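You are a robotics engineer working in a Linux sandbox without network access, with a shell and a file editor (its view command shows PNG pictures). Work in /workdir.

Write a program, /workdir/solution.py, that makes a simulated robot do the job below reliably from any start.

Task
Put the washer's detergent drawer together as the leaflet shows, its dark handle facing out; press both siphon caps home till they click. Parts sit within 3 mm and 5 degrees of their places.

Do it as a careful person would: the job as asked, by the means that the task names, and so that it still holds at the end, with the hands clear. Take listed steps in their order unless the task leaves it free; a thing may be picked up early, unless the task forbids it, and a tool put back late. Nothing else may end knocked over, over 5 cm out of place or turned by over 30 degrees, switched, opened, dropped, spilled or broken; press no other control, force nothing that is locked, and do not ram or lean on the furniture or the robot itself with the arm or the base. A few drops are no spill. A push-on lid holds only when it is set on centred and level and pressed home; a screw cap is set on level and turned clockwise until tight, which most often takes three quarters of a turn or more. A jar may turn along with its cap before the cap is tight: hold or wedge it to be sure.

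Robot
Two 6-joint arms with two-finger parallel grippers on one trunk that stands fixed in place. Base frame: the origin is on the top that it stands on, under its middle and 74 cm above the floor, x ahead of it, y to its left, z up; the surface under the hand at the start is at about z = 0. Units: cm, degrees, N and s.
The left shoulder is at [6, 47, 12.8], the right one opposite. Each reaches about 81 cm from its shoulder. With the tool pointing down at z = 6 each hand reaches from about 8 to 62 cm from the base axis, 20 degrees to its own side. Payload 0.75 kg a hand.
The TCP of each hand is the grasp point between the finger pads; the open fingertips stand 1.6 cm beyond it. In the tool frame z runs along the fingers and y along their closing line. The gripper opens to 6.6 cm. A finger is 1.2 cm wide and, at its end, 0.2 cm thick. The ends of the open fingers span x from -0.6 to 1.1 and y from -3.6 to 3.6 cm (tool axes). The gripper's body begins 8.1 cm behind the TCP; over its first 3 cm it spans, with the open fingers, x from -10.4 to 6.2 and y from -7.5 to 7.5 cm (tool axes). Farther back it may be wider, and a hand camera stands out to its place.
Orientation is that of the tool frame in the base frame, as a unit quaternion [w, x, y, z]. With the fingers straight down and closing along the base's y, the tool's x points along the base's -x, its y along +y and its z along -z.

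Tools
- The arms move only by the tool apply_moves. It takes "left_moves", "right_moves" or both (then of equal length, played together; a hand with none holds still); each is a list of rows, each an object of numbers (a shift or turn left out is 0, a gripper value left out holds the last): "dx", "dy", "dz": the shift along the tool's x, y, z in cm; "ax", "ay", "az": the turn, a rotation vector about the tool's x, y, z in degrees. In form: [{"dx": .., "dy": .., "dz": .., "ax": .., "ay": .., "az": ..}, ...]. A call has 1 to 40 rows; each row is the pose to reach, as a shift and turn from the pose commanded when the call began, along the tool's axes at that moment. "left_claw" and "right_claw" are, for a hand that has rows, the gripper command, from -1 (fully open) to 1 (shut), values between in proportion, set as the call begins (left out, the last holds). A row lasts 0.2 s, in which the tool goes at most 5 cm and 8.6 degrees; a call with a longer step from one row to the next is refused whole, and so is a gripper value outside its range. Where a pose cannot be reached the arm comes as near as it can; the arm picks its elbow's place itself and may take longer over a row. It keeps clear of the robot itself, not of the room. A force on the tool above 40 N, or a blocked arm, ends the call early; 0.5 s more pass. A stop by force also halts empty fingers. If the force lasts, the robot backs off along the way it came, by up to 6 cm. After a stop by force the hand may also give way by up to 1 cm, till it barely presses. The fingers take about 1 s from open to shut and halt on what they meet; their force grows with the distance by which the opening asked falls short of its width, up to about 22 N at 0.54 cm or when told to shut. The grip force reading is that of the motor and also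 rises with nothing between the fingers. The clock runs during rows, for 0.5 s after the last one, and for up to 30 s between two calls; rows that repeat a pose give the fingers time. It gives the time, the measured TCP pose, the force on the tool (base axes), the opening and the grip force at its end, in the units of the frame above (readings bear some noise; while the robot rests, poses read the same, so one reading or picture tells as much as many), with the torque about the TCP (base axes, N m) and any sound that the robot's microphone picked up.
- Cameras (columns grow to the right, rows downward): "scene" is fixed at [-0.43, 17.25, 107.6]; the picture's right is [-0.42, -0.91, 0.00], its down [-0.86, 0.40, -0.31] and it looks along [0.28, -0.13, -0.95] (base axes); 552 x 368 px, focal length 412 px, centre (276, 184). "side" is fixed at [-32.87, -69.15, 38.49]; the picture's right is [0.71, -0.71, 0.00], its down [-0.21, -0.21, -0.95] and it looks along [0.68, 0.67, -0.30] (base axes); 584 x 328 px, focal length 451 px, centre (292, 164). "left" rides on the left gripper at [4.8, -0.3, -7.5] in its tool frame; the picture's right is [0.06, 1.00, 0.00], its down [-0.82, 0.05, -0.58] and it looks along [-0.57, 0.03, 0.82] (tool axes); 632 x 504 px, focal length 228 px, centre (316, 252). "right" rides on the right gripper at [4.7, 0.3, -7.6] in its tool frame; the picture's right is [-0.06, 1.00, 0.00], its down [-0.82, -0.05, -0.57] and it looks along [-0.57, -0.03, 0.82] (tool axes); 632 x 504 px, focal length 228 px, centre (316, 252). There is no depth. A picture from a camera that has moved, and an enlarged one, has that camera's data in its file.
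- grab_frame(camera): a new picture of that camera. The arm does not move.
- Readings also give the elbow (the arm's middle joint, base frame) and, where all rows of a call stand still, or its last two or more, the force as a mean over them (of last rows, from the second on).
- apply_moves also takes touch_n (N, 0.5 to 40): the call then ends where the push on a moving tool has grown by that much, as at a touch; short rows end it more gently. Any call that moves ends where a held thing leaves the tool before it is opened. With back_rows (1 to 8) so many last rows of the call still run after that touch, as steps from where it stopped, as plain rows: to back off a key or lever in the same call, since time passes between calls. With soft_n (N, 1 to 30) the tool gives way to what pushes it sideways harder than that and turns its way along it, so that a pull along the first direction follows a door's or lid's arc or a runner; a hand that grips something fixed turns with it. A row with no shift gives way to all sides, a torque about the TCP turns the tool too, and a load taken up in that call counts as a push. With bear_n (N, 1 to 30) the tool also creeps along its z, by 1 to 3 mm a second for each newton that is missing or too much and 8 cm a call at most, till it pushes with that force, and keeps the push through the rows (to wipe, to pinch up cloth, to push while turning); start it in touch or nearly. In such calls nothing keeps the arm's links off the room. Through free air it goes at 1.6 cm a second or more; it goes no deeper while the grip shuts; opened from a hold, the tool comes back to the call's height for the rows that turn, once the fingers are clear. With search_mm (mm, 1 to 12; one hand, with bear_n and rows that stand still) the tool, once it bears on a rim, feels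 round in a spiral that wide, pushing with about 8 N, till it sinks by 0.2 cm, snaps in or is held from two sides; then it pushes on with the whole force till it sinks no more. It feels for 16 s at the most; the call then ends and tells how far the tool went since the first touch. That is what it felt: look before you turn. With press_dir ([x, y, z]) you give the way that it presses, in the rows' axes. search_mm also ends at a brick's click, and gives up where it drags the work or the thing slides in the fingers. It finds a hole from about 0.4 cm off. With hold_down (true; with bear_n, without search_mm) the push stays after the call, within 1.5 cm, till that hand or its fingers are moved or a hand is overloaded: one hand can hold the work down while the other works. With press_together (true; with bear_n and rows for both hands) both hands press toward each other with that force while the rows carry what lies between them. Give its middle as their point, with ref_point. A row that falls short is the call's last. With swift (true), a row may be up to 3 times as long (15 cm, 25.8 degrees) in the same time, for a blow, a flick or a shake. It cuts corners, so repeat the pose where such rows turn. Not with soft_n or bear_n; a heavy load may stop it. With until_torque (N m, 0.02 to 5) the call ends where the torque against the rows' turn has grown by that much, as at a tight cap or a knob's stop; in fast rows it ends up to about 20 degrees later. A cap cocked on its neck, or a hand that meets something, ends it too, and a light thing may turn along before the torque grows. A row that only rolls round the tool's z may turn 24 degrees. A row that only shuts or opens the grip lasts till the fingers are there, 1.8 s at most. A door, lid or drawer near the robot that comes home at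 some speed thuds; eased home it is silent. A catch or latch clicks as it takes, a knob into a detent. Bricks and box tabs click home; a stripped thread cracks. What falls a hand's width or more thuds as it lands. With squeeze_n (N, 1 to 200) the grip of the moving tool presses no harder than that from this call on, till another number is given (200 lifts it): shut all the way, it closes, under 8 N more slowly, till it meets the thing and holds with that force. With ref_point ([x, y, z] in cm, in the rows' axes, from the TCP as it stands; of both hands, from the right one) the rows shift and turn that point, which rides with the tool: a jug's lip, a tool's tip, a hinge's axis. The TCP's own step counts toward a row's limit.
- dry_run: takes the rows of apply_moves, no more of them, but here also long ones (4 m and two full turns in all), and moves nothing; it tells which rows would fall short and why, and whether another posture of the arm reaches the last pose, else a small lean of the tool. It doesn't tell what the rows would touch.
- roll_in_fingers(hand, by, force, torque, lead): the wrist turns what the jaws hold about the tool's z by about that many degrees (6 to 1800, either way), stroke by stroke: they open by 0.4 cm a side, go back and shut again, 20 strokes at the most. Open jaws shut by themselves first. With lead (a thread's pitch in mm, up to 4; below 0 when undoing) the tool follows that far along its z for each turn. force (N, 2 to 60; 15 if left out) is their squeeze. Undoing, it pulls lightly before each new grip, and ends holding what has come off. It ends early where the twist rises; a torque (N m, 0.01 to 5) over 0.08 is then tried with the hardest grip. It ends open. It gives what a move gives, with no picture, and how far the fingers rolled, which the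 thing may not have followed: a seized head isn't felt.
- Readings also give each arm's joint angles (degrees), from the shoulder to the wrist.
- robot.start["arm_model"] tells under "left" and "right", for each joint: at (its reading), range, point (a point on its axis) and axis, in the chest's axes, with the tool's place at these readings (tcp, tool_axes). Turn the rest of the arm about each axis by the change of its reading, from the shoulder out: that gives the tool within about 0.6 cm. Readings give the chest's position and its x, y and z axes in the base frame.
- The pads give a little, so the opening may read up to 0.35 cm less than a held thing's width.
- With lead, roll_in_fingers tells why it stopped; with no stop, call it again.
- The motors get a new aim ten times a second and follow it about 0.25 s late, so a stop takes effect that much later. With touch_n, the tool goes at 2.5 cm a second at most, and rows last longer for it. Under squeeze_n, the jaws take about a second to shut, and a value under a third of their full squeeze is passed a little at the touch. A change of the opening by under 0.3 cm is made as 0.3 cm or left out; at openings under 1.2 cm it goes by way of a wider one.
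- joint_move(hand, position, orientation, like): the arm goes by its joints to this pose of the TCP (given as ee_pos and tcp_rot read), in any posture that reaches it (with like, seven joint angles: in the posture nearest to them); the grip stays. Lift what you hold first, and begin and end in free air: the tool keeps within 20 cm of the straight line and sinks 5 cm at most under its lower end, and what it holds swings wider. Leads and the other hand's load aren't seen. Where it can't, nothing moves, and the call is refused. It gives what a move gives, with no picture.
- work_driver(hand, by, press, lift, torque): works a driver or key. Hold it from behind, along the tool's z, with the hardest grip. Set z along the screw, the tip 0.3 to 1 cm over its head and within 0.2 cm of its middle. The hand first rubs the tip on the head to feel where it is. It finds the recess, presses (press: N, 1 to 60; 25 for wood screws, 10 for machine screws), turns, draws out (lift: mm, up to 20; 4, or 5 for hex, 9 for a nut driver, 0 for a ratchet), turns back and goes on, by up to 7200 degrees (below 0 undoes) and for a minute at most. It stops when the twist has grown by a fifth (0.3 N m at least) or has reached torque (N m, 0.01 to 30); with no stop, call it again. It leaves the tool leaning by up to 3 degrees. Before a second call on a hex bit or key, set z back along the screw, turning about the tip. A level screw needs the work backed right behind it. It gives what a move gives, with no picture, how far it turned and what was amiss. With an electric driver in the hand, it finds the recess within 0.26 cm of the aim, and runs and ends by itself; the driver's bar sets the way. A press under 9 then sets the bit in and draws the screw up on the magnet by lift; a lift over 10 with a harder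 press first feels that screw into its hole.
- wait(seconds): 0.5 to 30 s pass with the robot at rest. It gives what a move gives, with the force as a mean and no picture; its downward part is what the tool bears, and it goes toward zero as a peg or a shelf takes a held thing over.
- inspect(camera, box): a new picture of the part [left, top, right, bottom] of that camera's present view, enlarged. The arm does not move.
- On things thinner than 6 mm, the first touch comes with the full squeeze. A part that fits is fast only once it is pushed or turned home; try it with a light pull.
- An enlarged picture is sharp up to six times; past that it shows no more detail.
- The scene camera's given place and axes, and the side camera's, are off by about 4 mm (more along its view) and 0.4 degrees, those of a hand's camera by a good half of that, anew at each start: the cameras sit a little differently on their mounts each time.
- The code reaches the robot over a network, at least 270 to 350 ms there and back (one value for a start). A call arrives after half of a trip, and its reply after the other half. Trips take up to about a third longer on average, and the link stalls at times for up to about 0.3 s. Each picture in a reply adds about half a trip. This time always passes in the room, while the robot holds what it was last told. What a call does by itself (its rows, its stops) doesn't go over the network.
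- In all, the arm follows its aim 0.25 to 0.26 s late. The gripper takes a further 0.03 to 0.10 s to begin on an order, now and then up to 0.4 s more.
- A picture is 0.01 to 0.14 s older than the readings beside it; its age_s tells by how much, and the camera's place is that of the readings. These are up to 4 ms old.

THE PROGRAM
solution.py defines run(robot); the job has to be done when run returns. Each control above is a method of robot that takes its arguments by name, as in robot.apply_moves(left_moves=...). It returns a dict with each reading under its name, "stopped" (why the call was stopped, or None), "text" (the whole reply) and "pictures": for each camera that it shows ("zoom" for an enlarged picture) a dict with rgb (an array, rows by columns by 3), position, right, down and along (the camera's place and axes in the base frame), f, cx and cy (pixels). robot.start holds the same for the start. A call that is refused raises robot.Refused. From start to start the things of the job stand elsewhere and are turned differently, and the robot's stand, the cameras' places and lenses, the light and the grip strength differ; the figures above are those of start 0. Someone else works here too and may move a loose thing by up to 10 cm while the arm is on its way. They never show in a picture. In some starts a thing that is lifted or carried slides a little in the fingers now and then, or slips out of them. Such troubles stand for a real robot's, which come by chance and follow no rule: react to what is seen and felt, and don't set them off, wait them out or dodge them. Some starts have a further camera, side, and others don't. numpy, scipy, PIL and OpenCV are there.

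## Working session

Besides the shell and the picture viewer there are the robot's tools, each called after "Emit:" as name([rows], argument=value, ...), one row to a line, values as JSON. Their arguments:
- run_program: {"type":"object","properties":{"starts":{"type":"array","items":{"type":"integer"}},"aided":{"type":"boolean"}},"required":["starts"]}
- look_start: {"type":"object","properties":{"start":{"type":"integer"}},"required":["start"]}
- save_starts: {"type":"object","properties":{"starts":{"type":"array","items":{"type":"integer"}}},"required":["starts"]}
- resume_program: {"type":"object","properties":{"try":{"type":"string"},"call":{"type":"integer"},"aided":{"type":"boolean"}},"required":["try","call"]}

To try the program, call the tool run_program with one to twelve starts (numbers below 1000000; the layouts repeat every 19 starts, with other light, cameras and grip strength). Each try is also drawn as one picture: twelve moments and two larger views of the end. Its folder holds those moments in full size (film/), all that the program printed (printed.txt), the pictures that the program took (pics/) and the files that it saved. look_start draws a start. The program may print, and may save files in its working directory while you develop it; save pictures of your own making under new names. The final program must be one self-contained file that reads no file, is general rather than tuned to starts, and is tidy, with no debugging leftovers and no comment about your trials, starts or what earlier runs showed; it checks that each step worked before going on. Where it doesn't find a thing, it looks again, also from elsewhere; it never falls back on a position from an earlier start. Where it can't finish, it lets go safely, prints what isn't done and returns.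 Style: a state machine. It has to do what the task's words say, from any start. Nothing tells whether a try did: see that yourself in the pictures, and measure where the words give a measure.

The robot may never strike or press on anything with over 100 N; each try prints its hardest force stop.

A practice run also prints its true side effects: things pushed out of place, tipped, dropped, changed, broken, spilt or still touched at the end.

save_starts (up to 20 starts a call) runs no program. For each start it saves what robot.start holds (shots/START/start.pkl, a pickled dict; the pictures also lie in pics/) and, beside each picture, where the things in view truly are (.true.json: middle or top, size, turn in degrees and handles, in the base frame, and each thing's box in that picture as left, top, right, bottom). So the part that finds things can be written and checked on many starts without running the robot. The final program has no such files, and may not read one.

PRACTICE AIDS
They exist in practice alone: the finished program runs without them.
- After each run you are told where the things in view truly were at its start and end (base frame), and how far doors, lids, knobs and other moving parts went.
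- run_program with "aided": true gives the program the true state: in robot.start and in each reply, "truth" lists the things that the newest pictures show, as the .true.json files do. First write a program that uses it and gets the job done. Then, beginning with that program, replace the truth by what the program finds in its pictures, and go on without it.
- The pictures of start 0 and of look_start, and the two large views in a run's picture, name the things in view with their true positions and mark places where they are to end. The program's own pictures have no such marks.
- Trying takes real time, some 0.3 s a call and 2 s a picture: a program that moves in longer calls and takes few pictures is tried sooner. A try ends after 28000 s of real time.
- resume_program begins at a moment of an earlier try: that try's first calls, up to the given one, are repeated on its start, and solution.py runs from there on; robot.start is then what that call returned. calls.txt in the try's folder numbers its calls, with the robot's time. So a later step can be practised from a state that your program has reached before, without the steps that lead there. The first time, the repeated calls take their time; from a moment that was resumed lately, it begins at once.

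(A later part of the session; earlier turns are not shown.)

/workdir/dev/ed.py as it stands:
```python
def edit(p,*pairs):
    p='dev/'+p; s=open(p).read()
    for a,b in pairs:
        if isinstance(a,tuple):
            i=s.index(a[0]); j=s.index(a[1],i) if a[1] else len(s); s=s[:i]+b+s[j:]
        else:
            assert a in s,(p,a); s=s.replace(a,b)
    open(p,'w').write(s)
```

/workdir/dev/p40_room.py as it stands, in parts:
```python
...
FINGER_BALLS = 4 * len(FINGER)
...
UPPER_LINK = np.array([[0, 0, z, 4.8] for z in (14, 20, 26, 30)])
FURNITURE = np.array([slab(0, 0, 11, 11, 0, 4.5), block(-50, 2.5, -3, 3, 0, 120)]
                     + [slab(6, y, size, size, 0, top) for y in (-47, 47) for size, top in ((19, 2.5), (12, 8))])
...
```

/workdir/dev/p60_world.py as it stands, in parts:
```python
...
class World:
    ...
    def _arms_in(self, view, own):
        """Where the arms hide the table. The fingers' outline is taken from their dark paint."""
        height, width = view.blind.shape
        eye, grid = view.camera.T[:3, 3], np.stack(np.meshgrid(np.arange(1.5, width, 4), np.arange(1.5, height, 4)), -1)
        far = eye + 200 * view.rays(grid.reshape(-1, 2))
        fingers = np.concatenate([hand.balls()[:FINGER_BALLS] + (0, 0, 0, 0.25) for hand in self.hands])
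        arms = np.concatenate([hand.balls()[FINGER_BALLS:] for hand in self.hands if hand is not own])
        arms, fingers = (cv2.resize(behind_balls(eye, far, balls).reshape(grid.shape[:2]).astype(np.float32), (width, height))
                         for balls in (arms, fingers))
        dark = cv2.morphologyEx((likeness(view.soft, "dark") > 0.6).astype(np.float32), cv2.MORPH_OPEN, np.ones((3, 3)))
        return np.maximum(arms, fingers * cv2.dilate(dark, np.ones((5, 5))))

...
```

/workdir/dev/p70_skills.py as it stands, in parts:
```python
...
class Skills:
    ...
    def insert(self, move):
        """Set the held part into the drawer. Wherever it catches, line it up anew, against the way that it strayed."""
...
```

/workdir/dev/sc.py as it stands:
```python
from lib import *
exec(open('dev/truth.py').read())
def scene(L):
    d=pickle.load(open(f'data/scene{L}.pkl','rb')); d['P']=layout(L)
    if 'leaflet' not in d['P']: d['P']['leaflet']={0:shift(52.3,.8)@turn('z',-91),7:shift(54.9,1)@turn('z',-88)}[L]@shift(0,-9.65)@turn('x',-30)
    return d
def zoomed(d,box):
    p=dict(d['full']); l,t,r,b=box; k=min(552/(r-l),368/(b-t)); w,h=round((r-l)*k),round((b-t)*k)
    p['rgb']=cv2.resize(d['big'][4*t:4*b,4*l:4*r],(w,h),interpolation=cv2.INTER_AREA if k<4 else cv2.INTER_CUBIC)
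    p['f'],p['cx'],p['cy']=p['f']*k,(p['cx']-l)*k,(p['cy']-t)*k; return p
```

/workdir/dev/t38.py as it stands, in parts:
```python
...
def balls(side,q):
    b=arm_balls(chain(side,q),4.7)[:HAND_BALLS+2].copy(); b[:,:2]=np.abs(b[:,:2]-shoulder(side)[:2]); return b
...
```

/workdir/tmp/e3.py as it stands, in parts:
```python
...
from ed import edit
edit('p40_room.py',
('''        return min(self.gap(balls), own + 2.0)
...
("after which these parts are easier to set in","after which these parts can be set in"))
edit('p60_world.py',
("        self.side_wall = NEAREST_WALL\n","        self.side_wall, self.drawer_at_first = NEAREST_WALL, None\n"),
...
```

```bash
cd /workdir; cat dev/p35_*.py dev/p30_*.py
```

```text
# ----------------------------------------------------------------------------
# Finding a thing that rests on the table
# ----------------------------------------------------------------------------

TABLE = np.array([[-3.0, -60.0], [75.0, 62.0]])
BAD_FIT, UNTOLD, GOOD_FIT = 0.3, 0.4, 0.55
JOLTS = [pose(0.7 * way) for way in np.r_[np.eye(3), -np.eye(3)]]


@functools.lru_cache(maxsize=None)
def probes(thing):
    """For a thing at rest: points within it, and pairs of points beside it of which one always shows what is behind."""
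    shape, rng = thing.body, np.random.default_rng(0)
    sizes = np.sort(shape.boxes[:, 1] - shape.boxes[:, 0])
    areas = sizes[:, 1] * sizes[:, 2]
    boxes = shape.boxes[rng.choice(len(areas), 300, p=areas / areas.sum())]
    spread = rng.uniform(0.1, 0.9, (300, 3)) if shape.rods else rng.beta(0.35, 0.35, (300, 3))
    inner = carry(thing.rest, boxes[:, 0] + (boxes[:, 1] - boxes[:, 0]) * spread)
    upright = int(np.argmax(np.abs(thing.rest[2, :3]) / np.ptp(shape.bounds, axis=0)))
    pairs = []
    for along, across in itertools.permutations([i for i in range(3) if i != upright]):
        low, high = shape.bounds[:, along]
        for t, side in itertools.product(np.linspace(0.05, 0.95, 3 + int((high - low) / 3)), (0, 1)):
            pair = shape.bounds.copy()
            pair[:, along], pair[:, across] = low + t * (high - low), shape.bounds[side, across] + (1.4 * side - 0.7)
            pairs.append(pair)
    # Higher up, a wall may be behind the thing.
    pairs = carry(thing.rest, pairs)
    return inner[inner[:, 2] < 11][:100], pairs[pairs[:, 0, 2] < 11]


def resting(thing, place):
    """The pose of a thing at (x, y, yaw)."""
    return shift(*place[:2]) @ turn("z", place[2]) @ thing.rest


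def place_of(thing, T):
    level = T @ inv(thing.rest)
    return np.r_[level[:2, 3], yaw_of(level)]


class Silhouette:
    """Rates places (x, y, yaw) of a thing by how well its paint fills its outline in a view."""

    def __init__(self, view, thing, others):
        self.view, self.thing = view, thing
        clouds = [carry(other.T, other.shape.corners) for other in others if other is not thing]
        self.unsure = np.maximum(view.blind, view.cover(clouds)) > 0
        self.paint = likeness(view.soft, thing.shape.colour).astype(np.float32)
        self.inner = np.where(self.unsure, np.float32(0.5), self.paint)
        self.outer = np.where(self.unsure, np.float32(0.25), self.paint)

    def _values(self, image, outside, places, points):
        c, s = np.cos(np.radians(places[:, 2:])), np.sin(np.radians(places[:, 2:]))
        x, y, z = points.reshape(-1, 3).T
        moved = np.stack([places[:, :1] + c * x - s * y, places[:, 1:2] + s * x + c * y, 0 * c + z], -1)
        return self.view.sample(image, self.view.pixels(moved), outside).reshape(len(places), *points.shape[:-1])

    def rate(self, places):
        inner, pairs = probes(self.thing)
        return np.concatenate([self._values(self.inner, 0.5, some, inner).mean(1)
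                               - self._values(self.outer, 0.25, some, pairs).min(2).mean(1)
                               for some in np.array_split(places, 1 + len(places) // 4000)])

    def guesses(self, count=3):
        """The poses that rate best, from different spots."""
        inner, rng = probes(self.thing)[0], np.random.default_rng(0)
        middle, radius = inner.mean(0), np.ptp(inner[:, :2], axis=0).max() / 2
        cell = float(np.clip(np.ptp(inner[:, :2], axis=0).min() / 8, 0.5, 2.0))
        seeds = self.view.on_level(np.argwhere((self.paint > 0.4) & ~self.unsure)[:, ::-1], middle[2])[:, :2]
        seeds = np.unique(np.round(seeds[((seeds > TABLE[0]) & (seeds < TABLE[1])).all(1)] / cell), axis=0) * cell
        if not len(seeds):
            return []
        step = min(15.0, math.degrees(1.5 * cell / radius))
        places = np.concatenate([np.c_[seeds - carry(turn("z", yaw), middle)[:2], np.full(len(seeds), yaw)]
                                 for yaw in np.arange(*self.thing.yaws, step)])
        rates, found = self.rate(places), []
        for _ in range(count):
            best = places[rates.argmax()]
            rates[np.linalg.norm(places[:, :2] - best[:2], axis=1) < 3.0] = -1
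            for spread in (1.0, 0.7, 0.5, 0.3, 0.15):
                near = np.r_[[best], best + spread * rng.normal(size=(200, 3)) * (cell, cell, step)]
                best = near[self.rate(near).argmax()]
            found.append((self.rate(best[None])[0], resting(self.thing, best)))
        return [T for rate, T in sorted(found, key=lambda item: -item[0]) if rate > 0.35]


def table_tie(thing, cm=2.0, degrees=15.0):
    """The tie of a thing that rests on the table: it can slide and turn, but hardly tilt."""
    upright = np.abs(thing.T[2, :3]) > 0.8
    return Tie(thing, np.where(upright, 0.03, cm), np.where(upright, degrees, 0.3))


def soundness(edges):
    """How well edges bear a fit out, from 0 to 1: on the whole, and for the shift that they tell worst.

    With few points to go by it stays near UNTOLD. One view need not tell the height.
    """
    supports = [e.support() for e in edges]
    sure, ways = (np.concatenate(c) for c in zip(*supports))
    ways = ways[:, :2 if len(edges) == 1 else 3]
    prior = 3 * np.eye(ways.shape[1])
    seen, fitting = ways.T @ ways + prior, ways.T @ (ways * sure[:, None]) + UNTOLD * prior
    worst = np.linalg.eigvals(np.linalg.solve(seen, fitting)).real.min()
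    return float(np.mean([(some.sum() + 10 * UNTOLD) / (len(some) + 10) for some, _ in supports]) + worst) / 2


def best_fit(pairs, starts, make_ties, others, reach, enough=1.0, loyal=False):
    """Fit from each start, a list of (node, pose), and keep the best; returns the first thing's soundness and the covariance.

    It ends where that is `enough`. If `loyal`, the first start is given up only for a fit that is clearly better.
    """
    things, results = list(dict.fromkeys(thing for _, thing in pairs)), []
    for count, start in enumerate(starts):
        for node, T in start:
            node.T = T
        ties = make_ties()
        edges, covariance = fit(pairs, ties, others, reach)
        rates = [soundness([e for e in edges if e.part is thing]) for thing in things]
        if not (loyal and results) or (rates[0] > GOOD_FIT + 0.05 and sum(rates) > sum(results[0][0]) + 0.1):
            results.append((rates, covariance, [(tie.node, tie.node.T) for tie in ties]))
        rates, covariance, poses = max(results, key=lambda result: sum(result[0]))
        if rates[0] > enough - 0.005 * count:
            break
    for node, T in poses:
        node.T = T
    return rates[0], covariance


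def refit(views, thing, others):
    """Fit a thing on the table, which may have slid a little, and the hands' cameras that see it."""
    level = turn("z", place_of(thing, thing.T)[2])
    slides = [pose(carry(level, (far * x, far * y, 0))) for far in (0.6, 1.3, 2.2) for x, y in ((1, 0), (-1, 0), (0, 1), (0, -1))]
    first = [(node, node.T) for node in [thing] + [view.camera for view in views]]
    starts = [first] + [first + [(thing, slide @ thing.T)] for slide in slides]
    starts[5:5] = [first + [(view.camera, jolt @ view.camera.T)] for view in views for jolt in JOLTS]
    return best_fit([(view, thing) for view in views], starts,
                    lambda: [Tie(view.camera, 0.2, 0.25) for view in views] + [table_tie(thing, 0.5, 5)],
                    others, 0.7, 0.8, loyal=True)[0]


def held_tie(part, hold, base):
    """The tie of a part between flat fingers: it can slide and turn along them, but not across."""
    across = np.abs(hold.T[:3, 1]) > 0.8
    return Tie(part, np.where(across, 0.03, 0.3), np.where(across, 4, 0.2), base=base)


def refit_held(views, part, drawer, tool, hold, others):
    """Fit a part that may have slid or turned between the fingertips of a tool, and the camera of that tool."""
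    slips = itertools.product((0, 0.8, -0.8, 1.6, -1.6), (0, 0.7, -0.7, 1.4), (0, 8, -8, 17, -17, 28, -28, 40, -40))
    slips = sorted(slips, key=lambda slip: abs(slip[0]) + abs(slip[1]) + abs(slip[2]) / 22)[:70]
    tips, eye = tool @ shift(z=FINGERTIP - 0.4), views[0].camera
    starts = [[(eye, eye.T), (part, tips @ shift(x=x, z=z) @ turn("y", angle) @ inv(tips) @ part.T)] for x, z, angle in slips]
    starts[1:1] = [[(eye, jolt @ eye.T), (part, jolt @ part.T)] for jolt in JOLTS]
    return best_fit([(view, part) for view in views] + [(views[0], drawer)], starts,
                    lambda: [Tie(eye, 0.15, 0.15), held_tie(part, hold, eye)], others, 0.6, 0.75, True)[0]


def refit_seated(views, part, others):
    """Fit a part that should be in its seat, but may stand higher or ride up at one side."""
    rises = [shift(z=z) for z in (0, 0.7, 1.4, 2.2)]
    rises += [pose(foot) @ from_twist([0, 0, 0, *np.cross(UP, foot) * rise / (2 * foot @ foot)]) @ pose(-foot)
              for rise in (0.8, 1.6) for foot in part.feet if foot @ foot > 1.5]
    starts = [[(part, part.T @ rise)] for rise in rises]
    return best_fit([(view, part) for view in views], starts, lambda: [Tie(part, (0.06, 0.06, 0.2), (0.6, 0.6, 0.3))],
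                    others, 0.4, 0.7, True)[0]


def facing(view, part, others):
    """1 if the part lies the way round it is thought to, -1 if the other way, and 0 if the view does not tell."""
    for sign, T in ((1, part.T), (-1, part.T @ part.face.backward)):
        eye = view.camera.T[:3, 3]
        if unit(carry(inv(T), eye) - part.face.spots.mean(0)) @ part.face.normal < 0.35:
            continue
        levels = []
        for points in (carry(T, part.face.spots), carry(T, part.face.ground)):
            pixels = view.pixels(points)[None]
            seen = (view.sample(view.blind, pixels, outside=1)[0] < 0.05) & in_sight(eye, points, others, part)
            levels.append(np.median(view.sample(view.soft, pixels)[0].max(1)[seen]) if seen.mean() > 0.4 else np.nan)
        ratio = levels[0] / levels[1]
        return sign if ratio < 0.62 else -sign if ratio > 0.8 else 0
    return 0


def in_sight(eye, points, things, but=None):
    """Which points no thing hides from an eye."""
    seen = np.ones(len(points), bool)
    for thing in things:
        if thing is not but:
            seen &= thing.shape.hit(carry(inv(thing.T), eye), carry(inv(thing.T), points)) > 1
    return seen
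# ----------------------------------------------------------------------------
# Seeing: shapes are fitted to the edges in pictures
# ----------------------------------------------------------------------------

def ramp(x, low, high):
    return np.clip((x - low) / (high - low), 0.0, 1.0)


def likeness(rgb, colour):
    """How much each pixel looks like a paint, from 0 to 1."""
    r, g, b = np.moveaxis(np.log(rgb + 8.0), -1, 0)
    if colour == "blue":
        return ramp(b - r, 0.14, 0.36) * ramp(b - g, 0.08, 0.24)
    if colour == "green":
        return ramp(g - r, 0.08, 0.26) * ramp(g - b, 0.12, 0.36)
    if colour == "yellow":
        return ramp(g - b, 0.5, 0.9) * ramp(r - g, 0.36, 0.24) * ramp(r - g, -0.1, -0.02)
    neutral = ramp(r - b, 0.54, 0.32) * ramp(r - b, -0.5, -0.3) * ramp(g - r, 0.25, 0.12)
    if colour == "white":
        return neutral * ramp(g, math.log(50), math.log(80))
    if colour == "grey":
        return neutral * ramp(g, math.log(28), math.log(40))
    if colour == "dark":
        return ramp(rgb.max(-1), 50, 30)
    return np.ones_like(r)


def white_balance(rgb):
    """The gains that make the brightest things in a picture neutral."""
    pixels = rgb.reshape(-1, 3).astype(np.float32)
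    brightness = pixels.sum(1)
    low, high = np.percentile(brightness, (94, 98))
    white = pixels[(brightness >= low) & (brightness <= high)].mean(0)
    return np.clip(white[1] / white, 0.8, 1.25)


def told_pose(picture):
    u, _, vt = np.linalg.svd(np.array([picture[k] for k in ("right", "down", "along")]).T)
    return pose(picture["position"], u @ vt)


class View:
    """A picture; `camera` is the node of the camera that took it."""

    def __init__(self, picture, camera=None, gains=1.0):
        self.rgb = picture["rgb"].astype(np.float32) * gains
        self.f, self.centre = picture["f"], np.array([picture["cx"], picture["cy"]]) - 0.5
        self.told = told_pose(picture)
        self.camera = camera or Node(self.told)
        self.size = np.array(self.rgb.shape[1::-1])
        self.soft = cv2.GaussianBlur(self.rgb, (0, 0), 0.7)
        self.blind = np.zeros(self.rgb.shape[:2], np.float32)

    def project(self, in_camera):
        return self.f * in_camera[..., :2] / np.maximum(in_camera[..., 2:], 0.5) + self.centre

    def pixels(self, points):
        return self.project(carry(inv(self.camera.T), points))

    def rays(self, pixels):
        flat = (np.asarray(pixels, float) - self.centre) / self.f
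        return np.concatenate([flat, np.ones_like(flat[..., :1])], -1) @ self.camera.T[:3, :3].T

    def on_level(self, pixels, z):
        """Where the rays through pixels cross the height z."""
        rays, eye = self.rays(pixels), self.camera.T[:3, 3]
        return eye + rays * (z - eye[2]) / np.minimum(rays[..., 2:], -1e-3)

    def sample(self, image, pixels, outside=0):
        grid = pixels.reshape(len(pixels), -1, 2).astype(np.float32)
        values = cv2.remap(image, grid, None, cv2.INTER_LINEAR, borderValue=(outside,) * 3)
        return values.reshape(pixels.shape[:-1] + image.shape[2:])

    def cover(self, clouds):
        """A mask of the outlines around clouds of points."""
        mask = np.zeros_like(self.blind)
        for points in clouds:
            c = carry(inv(self.camera.T), points)
            if c[:, 2].min() > 1.0:
                hull = cv2.convexHull(np.clip(self.project(c), -2e4, 2e4).round().astype(np.int32))
                cv2.fillConvexPoly(mask, hull, 1.0)
        return mask


class Edges:
    """The edges of a part that a view should show, and where it shows such edges."""

    def __init__(self, view, part, others=()):
        self.view, self.part = view, part
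        to_camera = inv(view.camera.T) @ part.T
        eye = inv(to_camera)[:3, 3]
        p, tangent, out, kind, colour = part.shape.outline(eye)
        c = carry(to_camera, p)
        u = view.project(c)
        along = view.project(carry(to_camera, p + 0.01 * tangent)) - u
        stretch = np.linalg.norm(along, axis=1) / 0.01 * c[:, 2] / view.f
        n = unit(along[:, ::-1] * (1, -1))
        n *= np.sign(((view.project(carry(to_camera, p + 0.01 * out)) - u) * n).sum(1))[:, None]
        keep = (c[:, 2] > 2) & (u > 3).all(1) & (u < view.size - 4).all(1) & (stretch > 0.25)
        keep &= part.shape.hit(eye, p) > 1 - 0.12 / np.maximum(c[:, 2], 1)
        for other in others:
            if other is not part:
                to_other = inv(other.T) @ part.T
                keep &= other.shape.hit(carry(to_other, eye), carry(to_other, p)) > 1
        self.p, self.u, self.n, self.kind, self.colour = (v[keep] for v in (p, u, n, kind, colour))
        self.scale = view.f / c[keep, 2]
        beyond = view.rays(self.u + self.n * np.maximum(2.5, 0.08 * self.scale)[:, None]) @ part.T[:3, :3]
        self.alone = np.isinf(part.shape.hit(eye, eye + beyond)) & (self.kind == 0)

    def search(self, reach, most=4):
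        """Look `reach` pixels to each side of every point and keep the best few edges."""
        self.reach, reach = reach, max(reach, 4)
        if not len(self.p):
            self.found, self.weight, self.open = np.zeros((0, most)), np.zeros((0, most)), np.zeros(0, bool)
            return self
        view, pad = self.view, 3
        s = np.arange(-math.ceil(reach) - pad, math.ceil(reach) + pad + 1.0)
        line = self.u[:, None] + s[None, :, None] * self.n[:, None]
        side = self.n[:, None, ::-1] * (1, -1)
        rgb = sum(view.sample(view.soft, line + k * side) for k in (-1.5, 0, 1.5)) / 3
        hidden = view.sample(view.blind, line, outside=1) > 0.05
        hidden |= view.sample(np.zeros_like(view.blind), line, outside=1) > 0.05
        slope = np.gradient(rgb, axis=1)
        fall = -slope.mean(2)
        inner, outer = np.roll(rgb, 2, 1), np.roll(rgb, -2, 1)
        inside, outside = np.zeros((2,) + fall.shape)
        for colour in set(self.colour):
            rows = self.colour == colour
            inside[rows], outside[rows] = likeness(inner[rows], colour), likeness(outer[rows], colour)
        strength = np.sqrt((slope ** 2).mean(2))
        white, line_mark = (self.colour == "white")[:, None], (self.colour == "line")[:, None]
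        plain = white | (self.colour == "grey")[:, None]
        crease, alone = (self.kind == 1)[:, None], self.alone[:, None]
        fits = np.where(crease, fall > 0, 1.0) * inside
        fits = np.where(white & ~crease, np.maximum((fall > 0) * np.maximum(inside, 0.35), alone * (1 - outside) * inside), fits)
        fits = np.where(~plain & (alone | (self.kind == 2)[:, None]), np.clip(2 * (inside - outside), 0, 1), fits)
        fits = np.where(line_mark, (fall < 0) * likeness(outer, "white"), fits)
        left, right = np.roll(strength, 1, 1), np.roll(strength, -1, 1)
        peak = (strength >= left) & (strength > right) & ~(hidden | np.roll(hidden, 2, 1) | np.roll(hidden, -2, 1))
        contrast = strength / (rgb.mean(2) + 40)
        weight = peak * fits * ramp(contrast, 0.006, 0.05)
        weight[:, :pad] = weight[:, -pad:] = 0
        offset = s + 0.5 * (left - right) / np.minimum(left - 2 * strength + right, -1e-6)
        best = np.argsort(-weight * (1 + contrast), axis=1)[:, :most]
        self.found, self.weight = np.take_along_axis(offset, best, 1), np.take_along_axis(weight, best, 1)
        near = slice(len(s) // 2 - 2, len(s) // 2 + 3)
        self.open = ~hidden[:, near].any(1) & (rgb[:, near].max((1, 2)) > 35)
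        return self

    def misfit(self):
        """For the present poses: pixels to each edge found, and their slopes for part and camera."""
        to_camera = inv(self.view.camera.T) @ self.part.T
        c = carry(to_camera, self.p)
        moved = ((self.view.project(c) - self.u) * self.n).sum(1)
        g = np.c_[self.n, -(self.n * c[:, :2]).sum(1) / c[:, 2]] * (self.view.f / c[:, 2:])
        h = g @ to_camera[:3, :3]
        return self.found - moved[:, None], np.c_[h, np.cross(self.p, h)], -np.c_[g, np.cross(c, g)]

    def sharpness(self):
        """The spread, in pixels, of well-fitted edges."""
        return np.hypot(0.6, 0.02 * self.scale)

    def support(self):
        """For the points that can be seen: how surely each lies on an edge, and the way that it tells a shift."""
        miss, by_part, _ = self.misfit()
        sure = (np.minimum(2 * self.weight, 1) * (np.abs(miss) < 2 * self.sharpness()[:, None])).max(1)
        return sure[self.open], (by_part[:, :3] @ self.part.T[:3, :3].T / self.scale[:, None])[self.open]


class Tie:
    """What is known beforehand of a node's pose, in the frame of `base` if there is one."""

    def __init__(self, node, cm, degrees, T=None, base=None):
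        self.node, self.base = node, base
        self.T = T if T is not None else node.T.copy() if base is None else inv(base.T) @ node.T
        self.sigma = np.r_[np.broadcast_to(cm, 3), np.radians(np.broadcast_to(degrees, 3))]


def relax(edges, ties, nodes, narrowing, rounds=3):
    """Move the nodes so that the edges fit; returns the covariance of their poses."""
    slot = {id(node): slice(6 * i, 6 * i + 6) for i, node in enumerate(nodes)}

    def add(blocks, wanted, weight):
        J = np.zeros((len(wanted), len(b)))
        for node, part in blocks:
            if id(node) in slot:
                J[:, slot[id(node)]] = part
        H[:] += J.T @ (J * weight[:, None])
        b[:] += J.T @ (wanted * weight)

    for _ in range(rounds):
        H, b = 1e-6 * np.eye(6 * len(nodes)), np.zeros(6 * len(nodes))
        for e in edges:
            if len(e.p):
                miss, by_part, by_camera = e.misfit()
                sigma = np.maximum(e.reach / narrowing, e.sharpness())
                share = e.weight * np.exp(-0.5 * (miss / sigma[:, None]) ** 2)
                total = share.sum(1)
                wanted = (share * miss).sum(1) / np.maximum(total, 1e-9)
                weight = 0.25 * total / (total + 0.2) / sigma ** 2
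                add([(e.part, by_part), (e.view.camera, by_camera)], wanted, weight)
        for tie in ties:
            now = tie.node.T if tie.base is None else inv(tie.base.T) @ tie.node.T
            blocks = [(tie.node, np.eye(6)), (tie.base, -adjoint(inv(now)))]
            add(blocks, -to_twist(inv(tie.T) @ now), tie.sigma ** -2.0)
        step = np.linalg.solve(H, b)
        for node in nodes:
            node.T = node.T @ from_twist(step[slot[id(node)]])
    return np.linalg.inv(H)


def fit(pairs, ties, others, reach):
    """Fit the tied nodes to (view, part) pairs, from `reach` cm off down to a fraction of a pixel."""
    nodes = [tie.node for tie in ties]
    pixels = np.array([reach * view.f / np.linalg.norm(part.middle() - view.camera.T[:3, 3]) for view, part in pairs])
    while True:
        edges = [Edges(view, part, others).search(max(size, 3)) for (view, part), size in zip(pairs, pixels)]
        for narrowing in (2, 3, 4):
            covariance = relax(edges, ties, nodes, narrowing)
        if pixels.max() <= 4:
            return edges, covariance
        pixels = pixels / 2.8
```

```bash
cd /workdir; ls; ls runs 2>/dev/null | tail -30; cat dev/t42.py tmp/head.py; cat dev/rec.py dev/x_debug.py dev/t17.py
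```

```text
data
dev
mont.py
pics
runs
shots
solution.py
start0
tmp
022_start3
022_start4
022_start8
023_start0
023_start1
023_start7
024_start57
024_start59
024_start62
024_start63
024_start64
024_start65
024_start66
024_start67
024_start68
024_start69
024_start71
024_start75
025_start77
025_start78
025_start79
025_start80
025_start81
025_start86
025_start89
025_start90
025_start91
025_start92
025_start93
025_start94
from rec import *
B=np.array([[-0.3*z+2.2,0,z,2.0] for z in range(6,58,2)])
exec(open('tmp/head.py').read())
ims=[]
for d in sorted(glob.glob('runs/02[45]_*')):
    s=int(d[14:])
    if s not in (57,59,64,67,77,78,91,94,75,90,68,79): continue
    v=rview(d[5:],1,False); h,w=v.blind.shape; grid=np.stack(np.meshgrid(np.arange(w),np.arange(h)),-1).reshape(-1,2); eye=v.camera.T[:3,3]
    m=behind_balls(eye,eye+200*v.rays(grid),B).reshape(h,w).astype(np.uint8); im=np.ascontiguousarray((255*(v.rgb.clip(0,255)/255)**.7).astype(np.uint8))
    cv2.drawContours(im,cv2.findContours(m,cv2.RETR_LIST,cv2.CHAIN_APPROX_NONE)[0],-1,(255,255,0),1); cv2.putText(im,str(s),(5,25),0,0.8,(0,255,255),2)
    ims.append(cv2.resize(im,(450,310),interpolation=cv2.INTER_AREA)[...,::-1])
cv2.imwrite('tmp/a.png',np.vstack([np.hstack(ims[i:i+4]) for i in range(0,12,4)]))
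B=np.array([[2.0 - 0.29 * z, 0, z, 2.0] for z in range(6, 68, 2)] + [[x, y, 70.5, 2.5] for x in (-13.6, -11.8) for y in (-4, -1.3, 1.3, 4)])
from lib import *
_K={}
def record(run):
    if run not in _K: _K[run]=pickle.load(open(f'runs/{run}/views.pkl','rb'))
    return _K[run]
def rview(run,n,fitted=True):
    k=record(run)[n]; T=k['fitted'] if fitted and 'fitted' in k else k['camera']
    rgb=cv2.imdecode(k['png'],1)
    v=View(dict(rgb=rgb,f=k['f'],cx=k['centre'][0]+.5,cy=k['centre'][1]+.5,position=T[:3,3],right=T[:3,0],down=T[:3,1],along=T[:3,2]))
    v.blind=np.unpackbits(k['blind'])[:v.blind.size].reshape(v.blind.shape).astype(np.float32); v.k=k
    return v
def rthings(run,n,key='poses'):
    k=record(run)[n]; th={t.name:t for t in [make_drawer(),make_leaflet(),make_holder()]+make_parts()}
    for nm,T in k.get(key,k['before']).items(): th[nm].T=T
    return th
class _Still:
    Refused=RuntimeError
    def __init__(s,L): s.start=pickle.load(open(f'shots/{L}/start.pkl','rb'))
def set_joints(w,h,q):
    T=chain(h.side,q)[3]; w.link.reply=dict(w.link.reply); x,y,z,ww=Rotation.from_matrix(T[:3,:3]).as_quat()
    w.link.reply[h.side+'_ee_pos'],w.link.reply[h.side+'_tcp_rot']=T[:3,3],[ww,x,y,z]
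def rworld(run,n,key='poses'):
    k=record(run)[n]; w=World(_Still(int(run.split('start')[1])%19))
    for t in w.things: t.T=k.get(key,k['before'])[t.name]
    for p in w.parts:
        if p.name in k['seated']: w.join(p)
    for i,h in enumerate(w.hands):
        set_joints(w,h,k['q'][i])
        ks=[v for v in record(run).values()][-60:]
        E=np.array([joints_for(h.side,v['tools'][i])-v['q'][i] for v in ks if joints_for(h.side,v['tools'][i]) is not None]); h.calibration.offsets[:6]=np.median(E,0)
    return w
import pickle, sys, time, traceback, os
np.set_printoptions(precision=2, suppress=True, linewidth=200)
_LOG = open('log.txt', 'w'); _S = dict(n=0, calls=0, pics=0, world=None, depth=0, t0=time.time()); _KEEP = {}
_print = print
def print(*a):
    w = _S['world']
    _print('%4d %5.0f' % (_S['calls'], w.link.reply.get('time_s', 0) if w else 0), *a, file=_LOG, flush=True)
def _say(*a):
    print(*a); _print(*a)
def _draw(view, edges, text):
    im = np.ascontiguousarray((255 * (view.rgb.clip(0, 255) / 255) ** 0.75).astype(np.uint8))
    for e in edges:
        if e.view is not view or not len(e.p): continue
        u = view.pixels(carry(e.part.T, e.p))
        ok = ((np.abs(e.misfit()[0]) < 2 * e.sharpness()[:, None]) * e.weight).max(1) > 0.2
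        for q, o, v in zip(u, ok, e.open):
            cv2.circle(im, tuple(int(x) for x in np.round(q * 16)), 14, (0, 255, 255) if o else (255, 0, 0) if v else (255, 0, 255), -1, cv2.LINE_AA, 4)
    cv2.putText(im, text, (5, 20), 0, 0.6, (255, 255, 0), 2)
    return im[..., ::-1]
_PAIRS = {}
_fit = fit
def share(edges):
    return soundness(edges)
def fit(pairs, ties, others, reach):
    for v, p in pairs: _PAIRS.setdefault(v, {})[p] = list(others)
    return _fit(pairs, ties, others, reach)
def _flush(tag):
    out = []
    for v, parts in _PAIRS.items():
        ed = [Edges(v, p, [o for o in oth if o.T is not None]).search(4) for p, oth in parts.items() if p.T is not None]
        txt = '%d:%s ' % (v.number, v.name[0]) + ' '.join('%s%.2f' % (e.part.name[:2], share([e])) for e in ed)
        cv2.imwrite('v%03d.jpg' % v.number, _draw(v, ed, txt + ' ' + tag), [1, 88]); out.append(txt)
        _KEEP[v.number].update(fitted=v.camera.T, poses={t.name: t.T for t in _S['world'].things})
    _PAIRS.clear()
    return ' | '.join(out)
_view = World.view
def _view2(self, hand=None, around=None):
    v = _view(self, hand, around); _S['n'] += 1; v.number, v.name = _S['n'], hand.side if hand else 'scene'
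    _KEEP[v.number] = dict(name=v.name, png=cv2.imencode('.png', v.rgb.clip(0, 255).astype(np.uint8))[1], blind=np.packbits(v.blind > 0), f=v.f, centre=v.centre, camera=v.camera.T,
                           before={t.name: t.T for t in self.things}, seated=[p.name for p in self.parts if p.seated], tools=[h.tool() for h in self.hands], loads=[h.load and h.load.name for h in self.hands], q=[h.joints() for h in self.hands], call=_S['calls'])
    return v
World.view = _view2
def _fmt(T):
    v = to_twist(T); return '[%.2f %.2f %.2f|%.1f %.1f %.1f]' % (*v[:3], *np.degrees(v[3:]))
def _wrap(cls, name, after=None, before=None):
    f = getattr(cls, name, None)
    if f is None: return
    def g(self, *a, **k):
        if before: print(before(self, *a, **k))
        try:
            r = f(self, *a, **k)
        except Trouble as t:
            if not hasattr(t, 'said'): t.said = True; print('  !!', name, t, _flush(name))
            raise
        if name == 'look' and len(a[0]) == 2: return r
        if after: print(' ', name, after(self, r, *a, **k), _flush(name))
        return r
    g.__name__ = name
    setattr(cls, name, g)
def _rel(part):
    w = _S['world']; T = inv(w.drawer.T @ part.seat) @ part.T
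    return _fmt(min((T @ t for t in part.twins), key=lambda X: gap(X, np.eye(4))[1]))
def _mv(m): return '%s %s %s cost %.1f lean %.0f>%.0f' % (m.purpose, m.thing.name, m.hand.side, m.cost, angle_between((m.start @ m.grip.T)[:3, 2], -UP), angle_between((m.end @ m.grip.T)[:3, 2], -UP))
def _drift(h): return _fmt(inv(h.calibration.links(h.joints())[3]) @ h.tool())
_wrap(World, 'confirm', lambda s, r, t, *a, **k: '%s %s %s' % (t.name, r, None if t.T is None else place_of(t, t.T).round(1)))
_wrap(Calibration, 'learn', before=lambda s, q, c, cov: '  learn %s %s %s' % (s.side, _fmt(inv(s.camera(q)) @ c), _flush('cal')))
_wrap(Skills, 'look', lambda s, r, h, t, a=None: '%s %s drift %s' % (t.name, place_of(t, t.T).round(1), _drift(h[0])))
_wrap(Skills, 'examine', lambda s, r, p: '%s %s' % (p.name, place_of(p, p.T).round(1)))
_wrap(Skills, 'take', lambda s, r, m: 'opening %.2f slip %s' % (m.hand.opening(), _fmt(inv(m.grip.T) @ m.hand.grip)), lambda s, m: 'TAKE ' + _mv(m))
_wrap(Skills, 'observe', lambda s, r, h: '%s grip %s dr %s q%.2f' % (_rel(h.load), _fmt(inv(h.hold.T) @ h.grip), place_of(s.world.drawer, s.world.drawer.T).round(1), _S['q']))
_wrap(Skills, 'release', lambda s, r, m: '%s %s q%.2f' % (r, _rel(m.thing), _S['q']))
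_wrap(Skills, 'press', lambda s, r, p: s.world.link.clicks)
_wrap(Skills, 'search', lambda s, r, t: '%s %s' % (t.name, r))
_wrap(Skills, 'touch_down', lambda s, r, m: '')
_wrap(Skills, 'get_clear', lambda s, r, h: '%s %s' % (h.side, h.load and h.load.name))
_wrap(Skills, 'insert', before=lambda s, m: 'INSERT %s q %s' % (_mv(m), m.hand.calibration.readings_for(m.end @ m.grip.T).round()))
_wrap(World, 'find_side_wall', lambda s, r, h: s.side_wall)
_wrap(Hand, 'set_command', lambda s, r, q: '%s %s %s' % (s.side, (s.joints() - q).round(2), s.link.reply['stopped']))
_best = best_fit
def best_fit(*a, **k):
    r = _best(*a, **k); _S['q'] = r[0]; return r
_ARM = []
_send = Hand._send_rows
def _send2(self, path, options):
    _send(self, path, options)
    _ARM.append((_S['calls'], self.side, self.command, self.joints(), len(path)))
    if self.load is not None and getattr(self.load, 'seat', None) is not None and np.linalg.norm((inv(_S['world'].drawer.T @ self.load.seat) @ self.load.T)[:2, 3]) < 2:
        print('      at', _rel(self.load), np.round(self.link.reply[self.side + '_ft_force']))
Hand._send_rows = _send2
class _Robot:
    def __init__(s, r): s.r, s.start, s.Refused = r, r.start, r.Refused
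    def __getattr__(s, n):
        def g(**k):
            _S['calls'] += 1
            try: r = getattr(s.r, n)(**k)
            except s.Refused as e:
                print('   REFUSED', n, e); raise
            odd = {k: v for k, v in r.items() if k not in s.start and k not in ('pictures', 'truth', 'text') and v is not None and 'mean' not in k and 'joints allow' not in k and 'so far' not in k and k != 'taken' and 'times; it' not in k}
            if odd or r.get('stopped'): print('   reply', n, odd, r.get('stopped'))
            if r.get('truth'): _S['truth'] = r['truth']
            return r
        return g
def run(robot):
    try:
        job = _S['job'] = Job(_Robot(robot)); _S['world'] = job.world
        job.run()
    except Exception:
        print(traceback.format_exc()); _print(traceback.format_exc()[-300:])
    print(_flush('end'))
    pickle.dump(_ARM, open('arm.pkl', 'wb'))
    pickle.dump(_KEEP, open('views.pkl', 'wb'))
    _say('calls', _S['calls'], 'real %.0f' % (time.time() - _S['t0']), 'seated', sum(p.seated for p in _S['world'].parts))
from sc import *
class Fake:
    def __init__(s,d,L):
        s.d=d; s.n=0; s.start=dict(d['reply']); st=pickle.load(open(f'shots/{L}/start.pkl','rb'))
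        s.start['pictures']=dict(st['pictures'],scene=d['full'])
    def grab_frame(s,camera): s.n+=1; return dict(s.start,pictures={'scene':s.d['full']})
    def inspect(s,camera,box): s.n+=1; return dict(s.start,pictures={'zoom':zoomed(s.d,box)})
_bf=best_fit
def best_fit(pairs,*a,**k):
    q=_bf(pairs,*a,**k); Q.append('%s%.2f'%(pairs[0][1].name[:2],q[0]))
    if q[0]<0.72 or (L==0 and 'dr' in Q[-1]): ims.append(draw(pairs[0][0],[Edges(*pairs[0],a[2]).search(4)],1,f'{L} {Q[-1]}'))
    return q
import lib; lib.best_fit=best_fit
ims=[]
for L in eval(sys.argv[1]):
    d=scene(L); P=d['P']; t0=time.time(); r=Fake(d,L); w=World(r); Q=[]; miss=w.survey(); s=''
    for t in w.known(w.holder):
        names=[n for n in P if 'divider' in n] if 'divider' in t.name else [t.name]
        e=min(np.linalg.norm(carry(P[n],t.shape.middle)-t.middle()) for n in names); a=place_of(t,t.T)[2]-place_of(t,P[names[0]])[2]; a=wrap(a) if t.name in('drawer','leaflet') else wrap(2*a)/2
        if e>2 or abs(a)>2 : s+=' %s %.1f %.0f'%(t.name,e,a)
    print(L,' '.join(Q).replace('0.','.'),[m.name for m in miss],s,r.n,'%.0fs'%(time.time()-t0))
sheet(ims[:12],4,w=470)
```

```bash
cd /workdir; python - <<'E'
import sys; sys.path.insert(0,'dev')
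from ed import edit
edit('p40_room.py',("FURNITURE = np.array(","""MAST_AND_HEAD = np.array([[2.0 - 0.29 * z, 0, z, 1.8] for z in range(6, 68, 2)]
                         + [[x, y, 70.5, 2.1] for x in (-13.6, -11.8) for y in (-3.6, -1.2, 1.2, 3.6)])
FURNITURE = np.array("""))
edit('p60_world.py',("""        arms = np.concatenate([hand.balls()[FINGER_BALLS:] for hand in self.hands if hand is not own])""","""        arms = np.concatenate([hand.balls()[FINGER_BALLS:] for hand in self.hands if hand is not own] + [MAST_AND_HEAD])"""),
 ('"""Where the arms hide the table.','"""Where the robot hides the table.'))
E
python dev/build.py dev/x_debug.py; cat > tmp/head.py <<'E'
B=MAST_AND_HEAD
E
cd /workdir; PYTHONPATH=dev python dev/t42.py; cat dev/lib.py | head -60; cat dev/sc.py
```

```text
2249 lines
import glob,os,pickle,sys,json,time
from PIL import Image,ImageDraw
_d=os.path.dirname(os.path.abspath(__file__))
for _f in sorted(glob.glob(_d+'/p[0-9][0-9]_*.py')):
    exec(compile(open(_f).read(),_f,'exec'))
if os.path.exists('tmp/a.png'): os.remove('tmp/a.png')
np.set_printoptions(precision=2,suppress=True,linewidth=170)
def draw(view,edges,k=2,text='',crop=None):
    im=cv2.resize(view.rgb.clip(0,255).astype(np.uint8),None,fx=k,fy=k,interpolation=cv2.INTER_CUBIC)
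    for e in edges:
        if e.view is not view or not len(e.p): continue
        u=view.pixels(carry(e.part.T,e.p))
        if hasattr(e,'found'):
            ok=((np.abs(e.misfit()[0])<2*e.sharpness()[:,None])*e.weight).max(1)>0.2; op=e.open
        else: ok=op=np.ones(len(u),bool)
        for q,o,v in zip(u,ok,op):
            cv2.circle(im,tuple(np.round(((q+.5)*k-.5)*16).astype(int)),16,(0,255,255) if o else (255,0,0) if v else (255,0,255),-1,cv2.LINE_AA,4)
    if crop is not None: im=np.ascontiguousarray(im[int(crop[1]*k):int(crop[3]*k),int(crop[0]*k):int(crop[2]*k)])
    if text: cv2.putText(im,text,(5,20),0,0.6,(255,255,0),2)
    return im
def sheet(ims,cols,out='tmp/a.png',w=None):
    if w: ims=[cv2.resize(i,(w,int(i.shape[0]*w/i.shape[1])),interpolation=cv2.INTER_AREA) for i in ims]
    h=max(i.shape[0] for i in ims); w=max(i.shape[1] for i in ims); rows=(len(ims)+cols-1)//cols
    W=np.zeros((h*rows,w*cols,3),np.uint8)
    for j,i in enumerate(ims): W[j//cols*h:j//cols*h+i.shape[0],j%cols*w:j%cols*w+i.shape[1]]=i
    Image.fromarray(W).save(out)
def wire(view,T,boxes,im,k,col=(255,0,0)):
    for b in boxes:
        c=np.array([[b[i,0],b[j,1],b[l,2]] for i in (0,1) for j in (0,1) for l in (0,1)])
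        u=((view.pixels(carry(T,c))+.5)*k-.5)*16
        for i in range(8):
            for m in (1,2,4):
                if not i&m: cv2.line(im,tuple(u[i].astype(int)),tuple(u[i|m].astype(int)),col,1,cv2.LINE_AA,4)
def darkmask(rgb):
    m=(cv2.GaussianBlur(rgb.astype(np.float32),(0,0),1).max(2)<42).astype(np.uint8)
    m=cv2.morphologyEx(m,cv2.MORPH_OPEN,np.ones((7,7),np.uint8))
    return cv2.dilate(m,np.ones((7,7),np.uint8)).astype(np.float32)
def rect(view,T,o,ea,eb,ra,rb,k=120,text='',grid=0.5):
    a=np.arange(ra[0],ra[1],1/k); b=np.arange(rb[1],rb[0],-1/k)
    P=np.array(o,float)+a[None,:,None]*np.array(ea)+b[:,None,None]*np.array(eb)
    u=view.pixels(carry(T,P)).astype(np.float32)
    im=cv2.remap(view.rgb,u,None,cv2.INTER_CUBIC).clip(0,255)
    im=(im*min(4,245/np.percentile(im.max(2),99.5))).clip(0,255).astype(np.uint8)
    ov=im.copy()
    for x in np.arange(np.ceil(ra[0]/grid)*grid,ra[1],grid):
        c=int(round((x-ra[0])*k)); cv2.line(ov,(c,0),(c,im.shape[0]),(255,0,0),1); cv2.putText(im,f'{x:g}',(c+2,im.shape[0]-5),0,0.45,(255,0,255),1)
    for y in np.arange(np.ceil(rb[0]/grid)*grid,rb[1],grid):
        c=int(round((rb[1]-y)*k)); cv2.line(ov,(0,c),(im.shape[1],c),(255,0,0),1); cv2.putText(im,f'{y:g}',(2,c-2),0,0.45,(255,0,255),1)
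    im=cv2.addWeighted(im,.7,ov,.3,0)
    cv2.putText(im,text,(40,20),0,0.6,(0,255,255),2)
    return im
def tri(obs,T):
    A=np.zeros((3,3));b=np.zeros(3)
    for v,u in obs:
        d=unit(v.rays(u)); P=np.eye(3)-np.outer(d,d); A+=P; b+=P@v.camera.T[:3,3]
    X=np.linalg.solve(A,b); return carry(inv(T),X),[np.round(v.pixels(X)-u,1).tolist() for v,u in obs]
def scatter(x,y,cols,title='',W=460,H=280,r=2):
    im=np.full((H,W,3),255,np.uint8); x0,x1,y0,y1=np.min(x),np.max(x),*np.percentile(y,(0.5,99.5))
    f=lambda a,b:(int(35+(a-x0)/(x1-x0+1e-9)*(W-45)),int(H-20-(b-y0)/(y1-y0+1e-9)*(H-40)))
    st=lambda d:min((s for s in (.1,.2,.5,1,2,5,10,20,50) if d/s<8),default=100)
from lib import *
exec(open('dev/truth.py').read())
def scene(L):
    d=pickle.load(open(f'data/scene{L}.pkl','rb')); d['P']=layout(L)
    if 'leaflet' not in d['P']: d['P']['leaflet']={0:shift(52.3,.8)@turn('z',-91),7:shift(54.9,1)@turn('z',-88)}[L]@shift(0,-9.65)@turn('x',-30)
    return d
def zoomed(d,box):
    p=dict(d['full']); l,t,r,b=box; k=min(552/(r-l),368/(b-t)); w,h=round((r-l)*k),round((b-t)*k)
    p['rgb']=cv2.resize(d['big'][4*t:4*b,4*l:4*r],(w,h),interpolation=cv2.INTER_AREA if k<4 else cv2.INTER_CUBIC)
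    p['f'],p['cx'],p['cy']=p['f']*k,(p['cx']-l)*k,(p['cy']-t)*k; return pTraceback (most recent call last):
  File "/workdir/dev/t42.py", line 1, in <module>
    from rec import *
  File "/workdir/dev/rec.py", line 1, in <module>
    from lib import *
  File "/workdir/dev/lib.py", line 5, in <module>
    exec(compile(open(_f).read(),_f,'exec'))
    ~~~~^^^^^^^^^^^^^^^^^^^^^^^^^^^^^^^^^^^^
  File "/workdir/dev/p00_head.py", line 7, in <module>
    import cv2
ModuleNotFoundError: No module named 'cv2'
```

View /workdir/tmp/a.png

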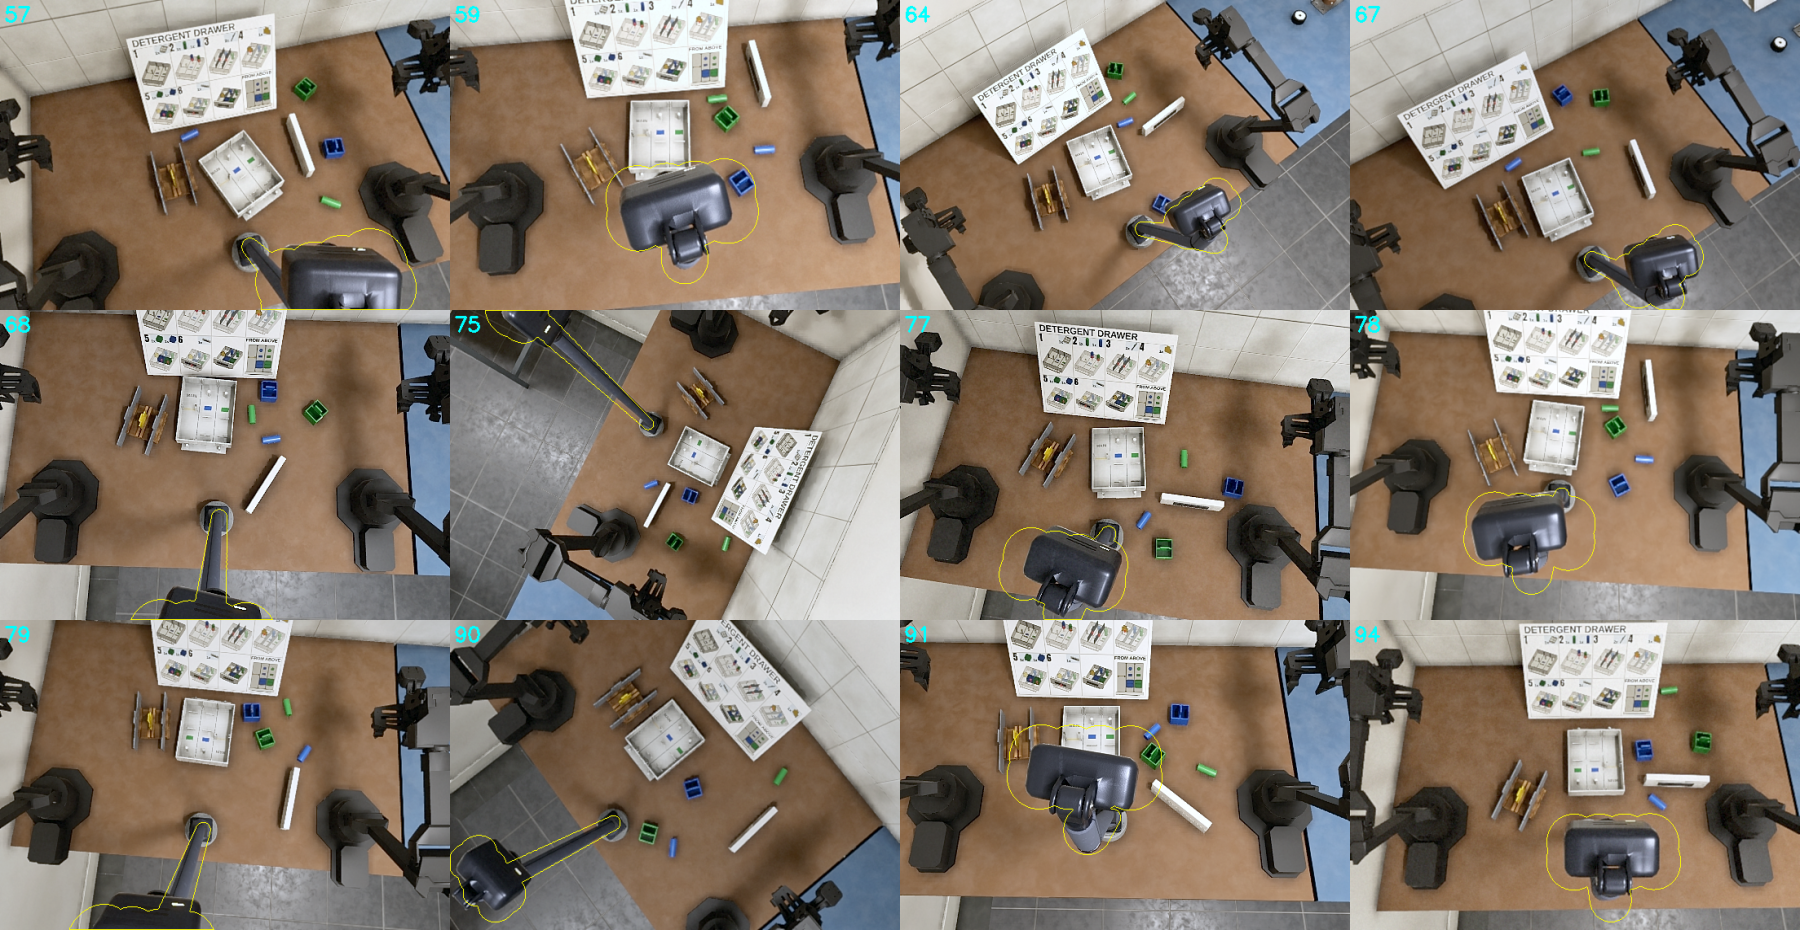

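```bash
cd /workdir; python dev/t42.py
```

```text
(no output)
```

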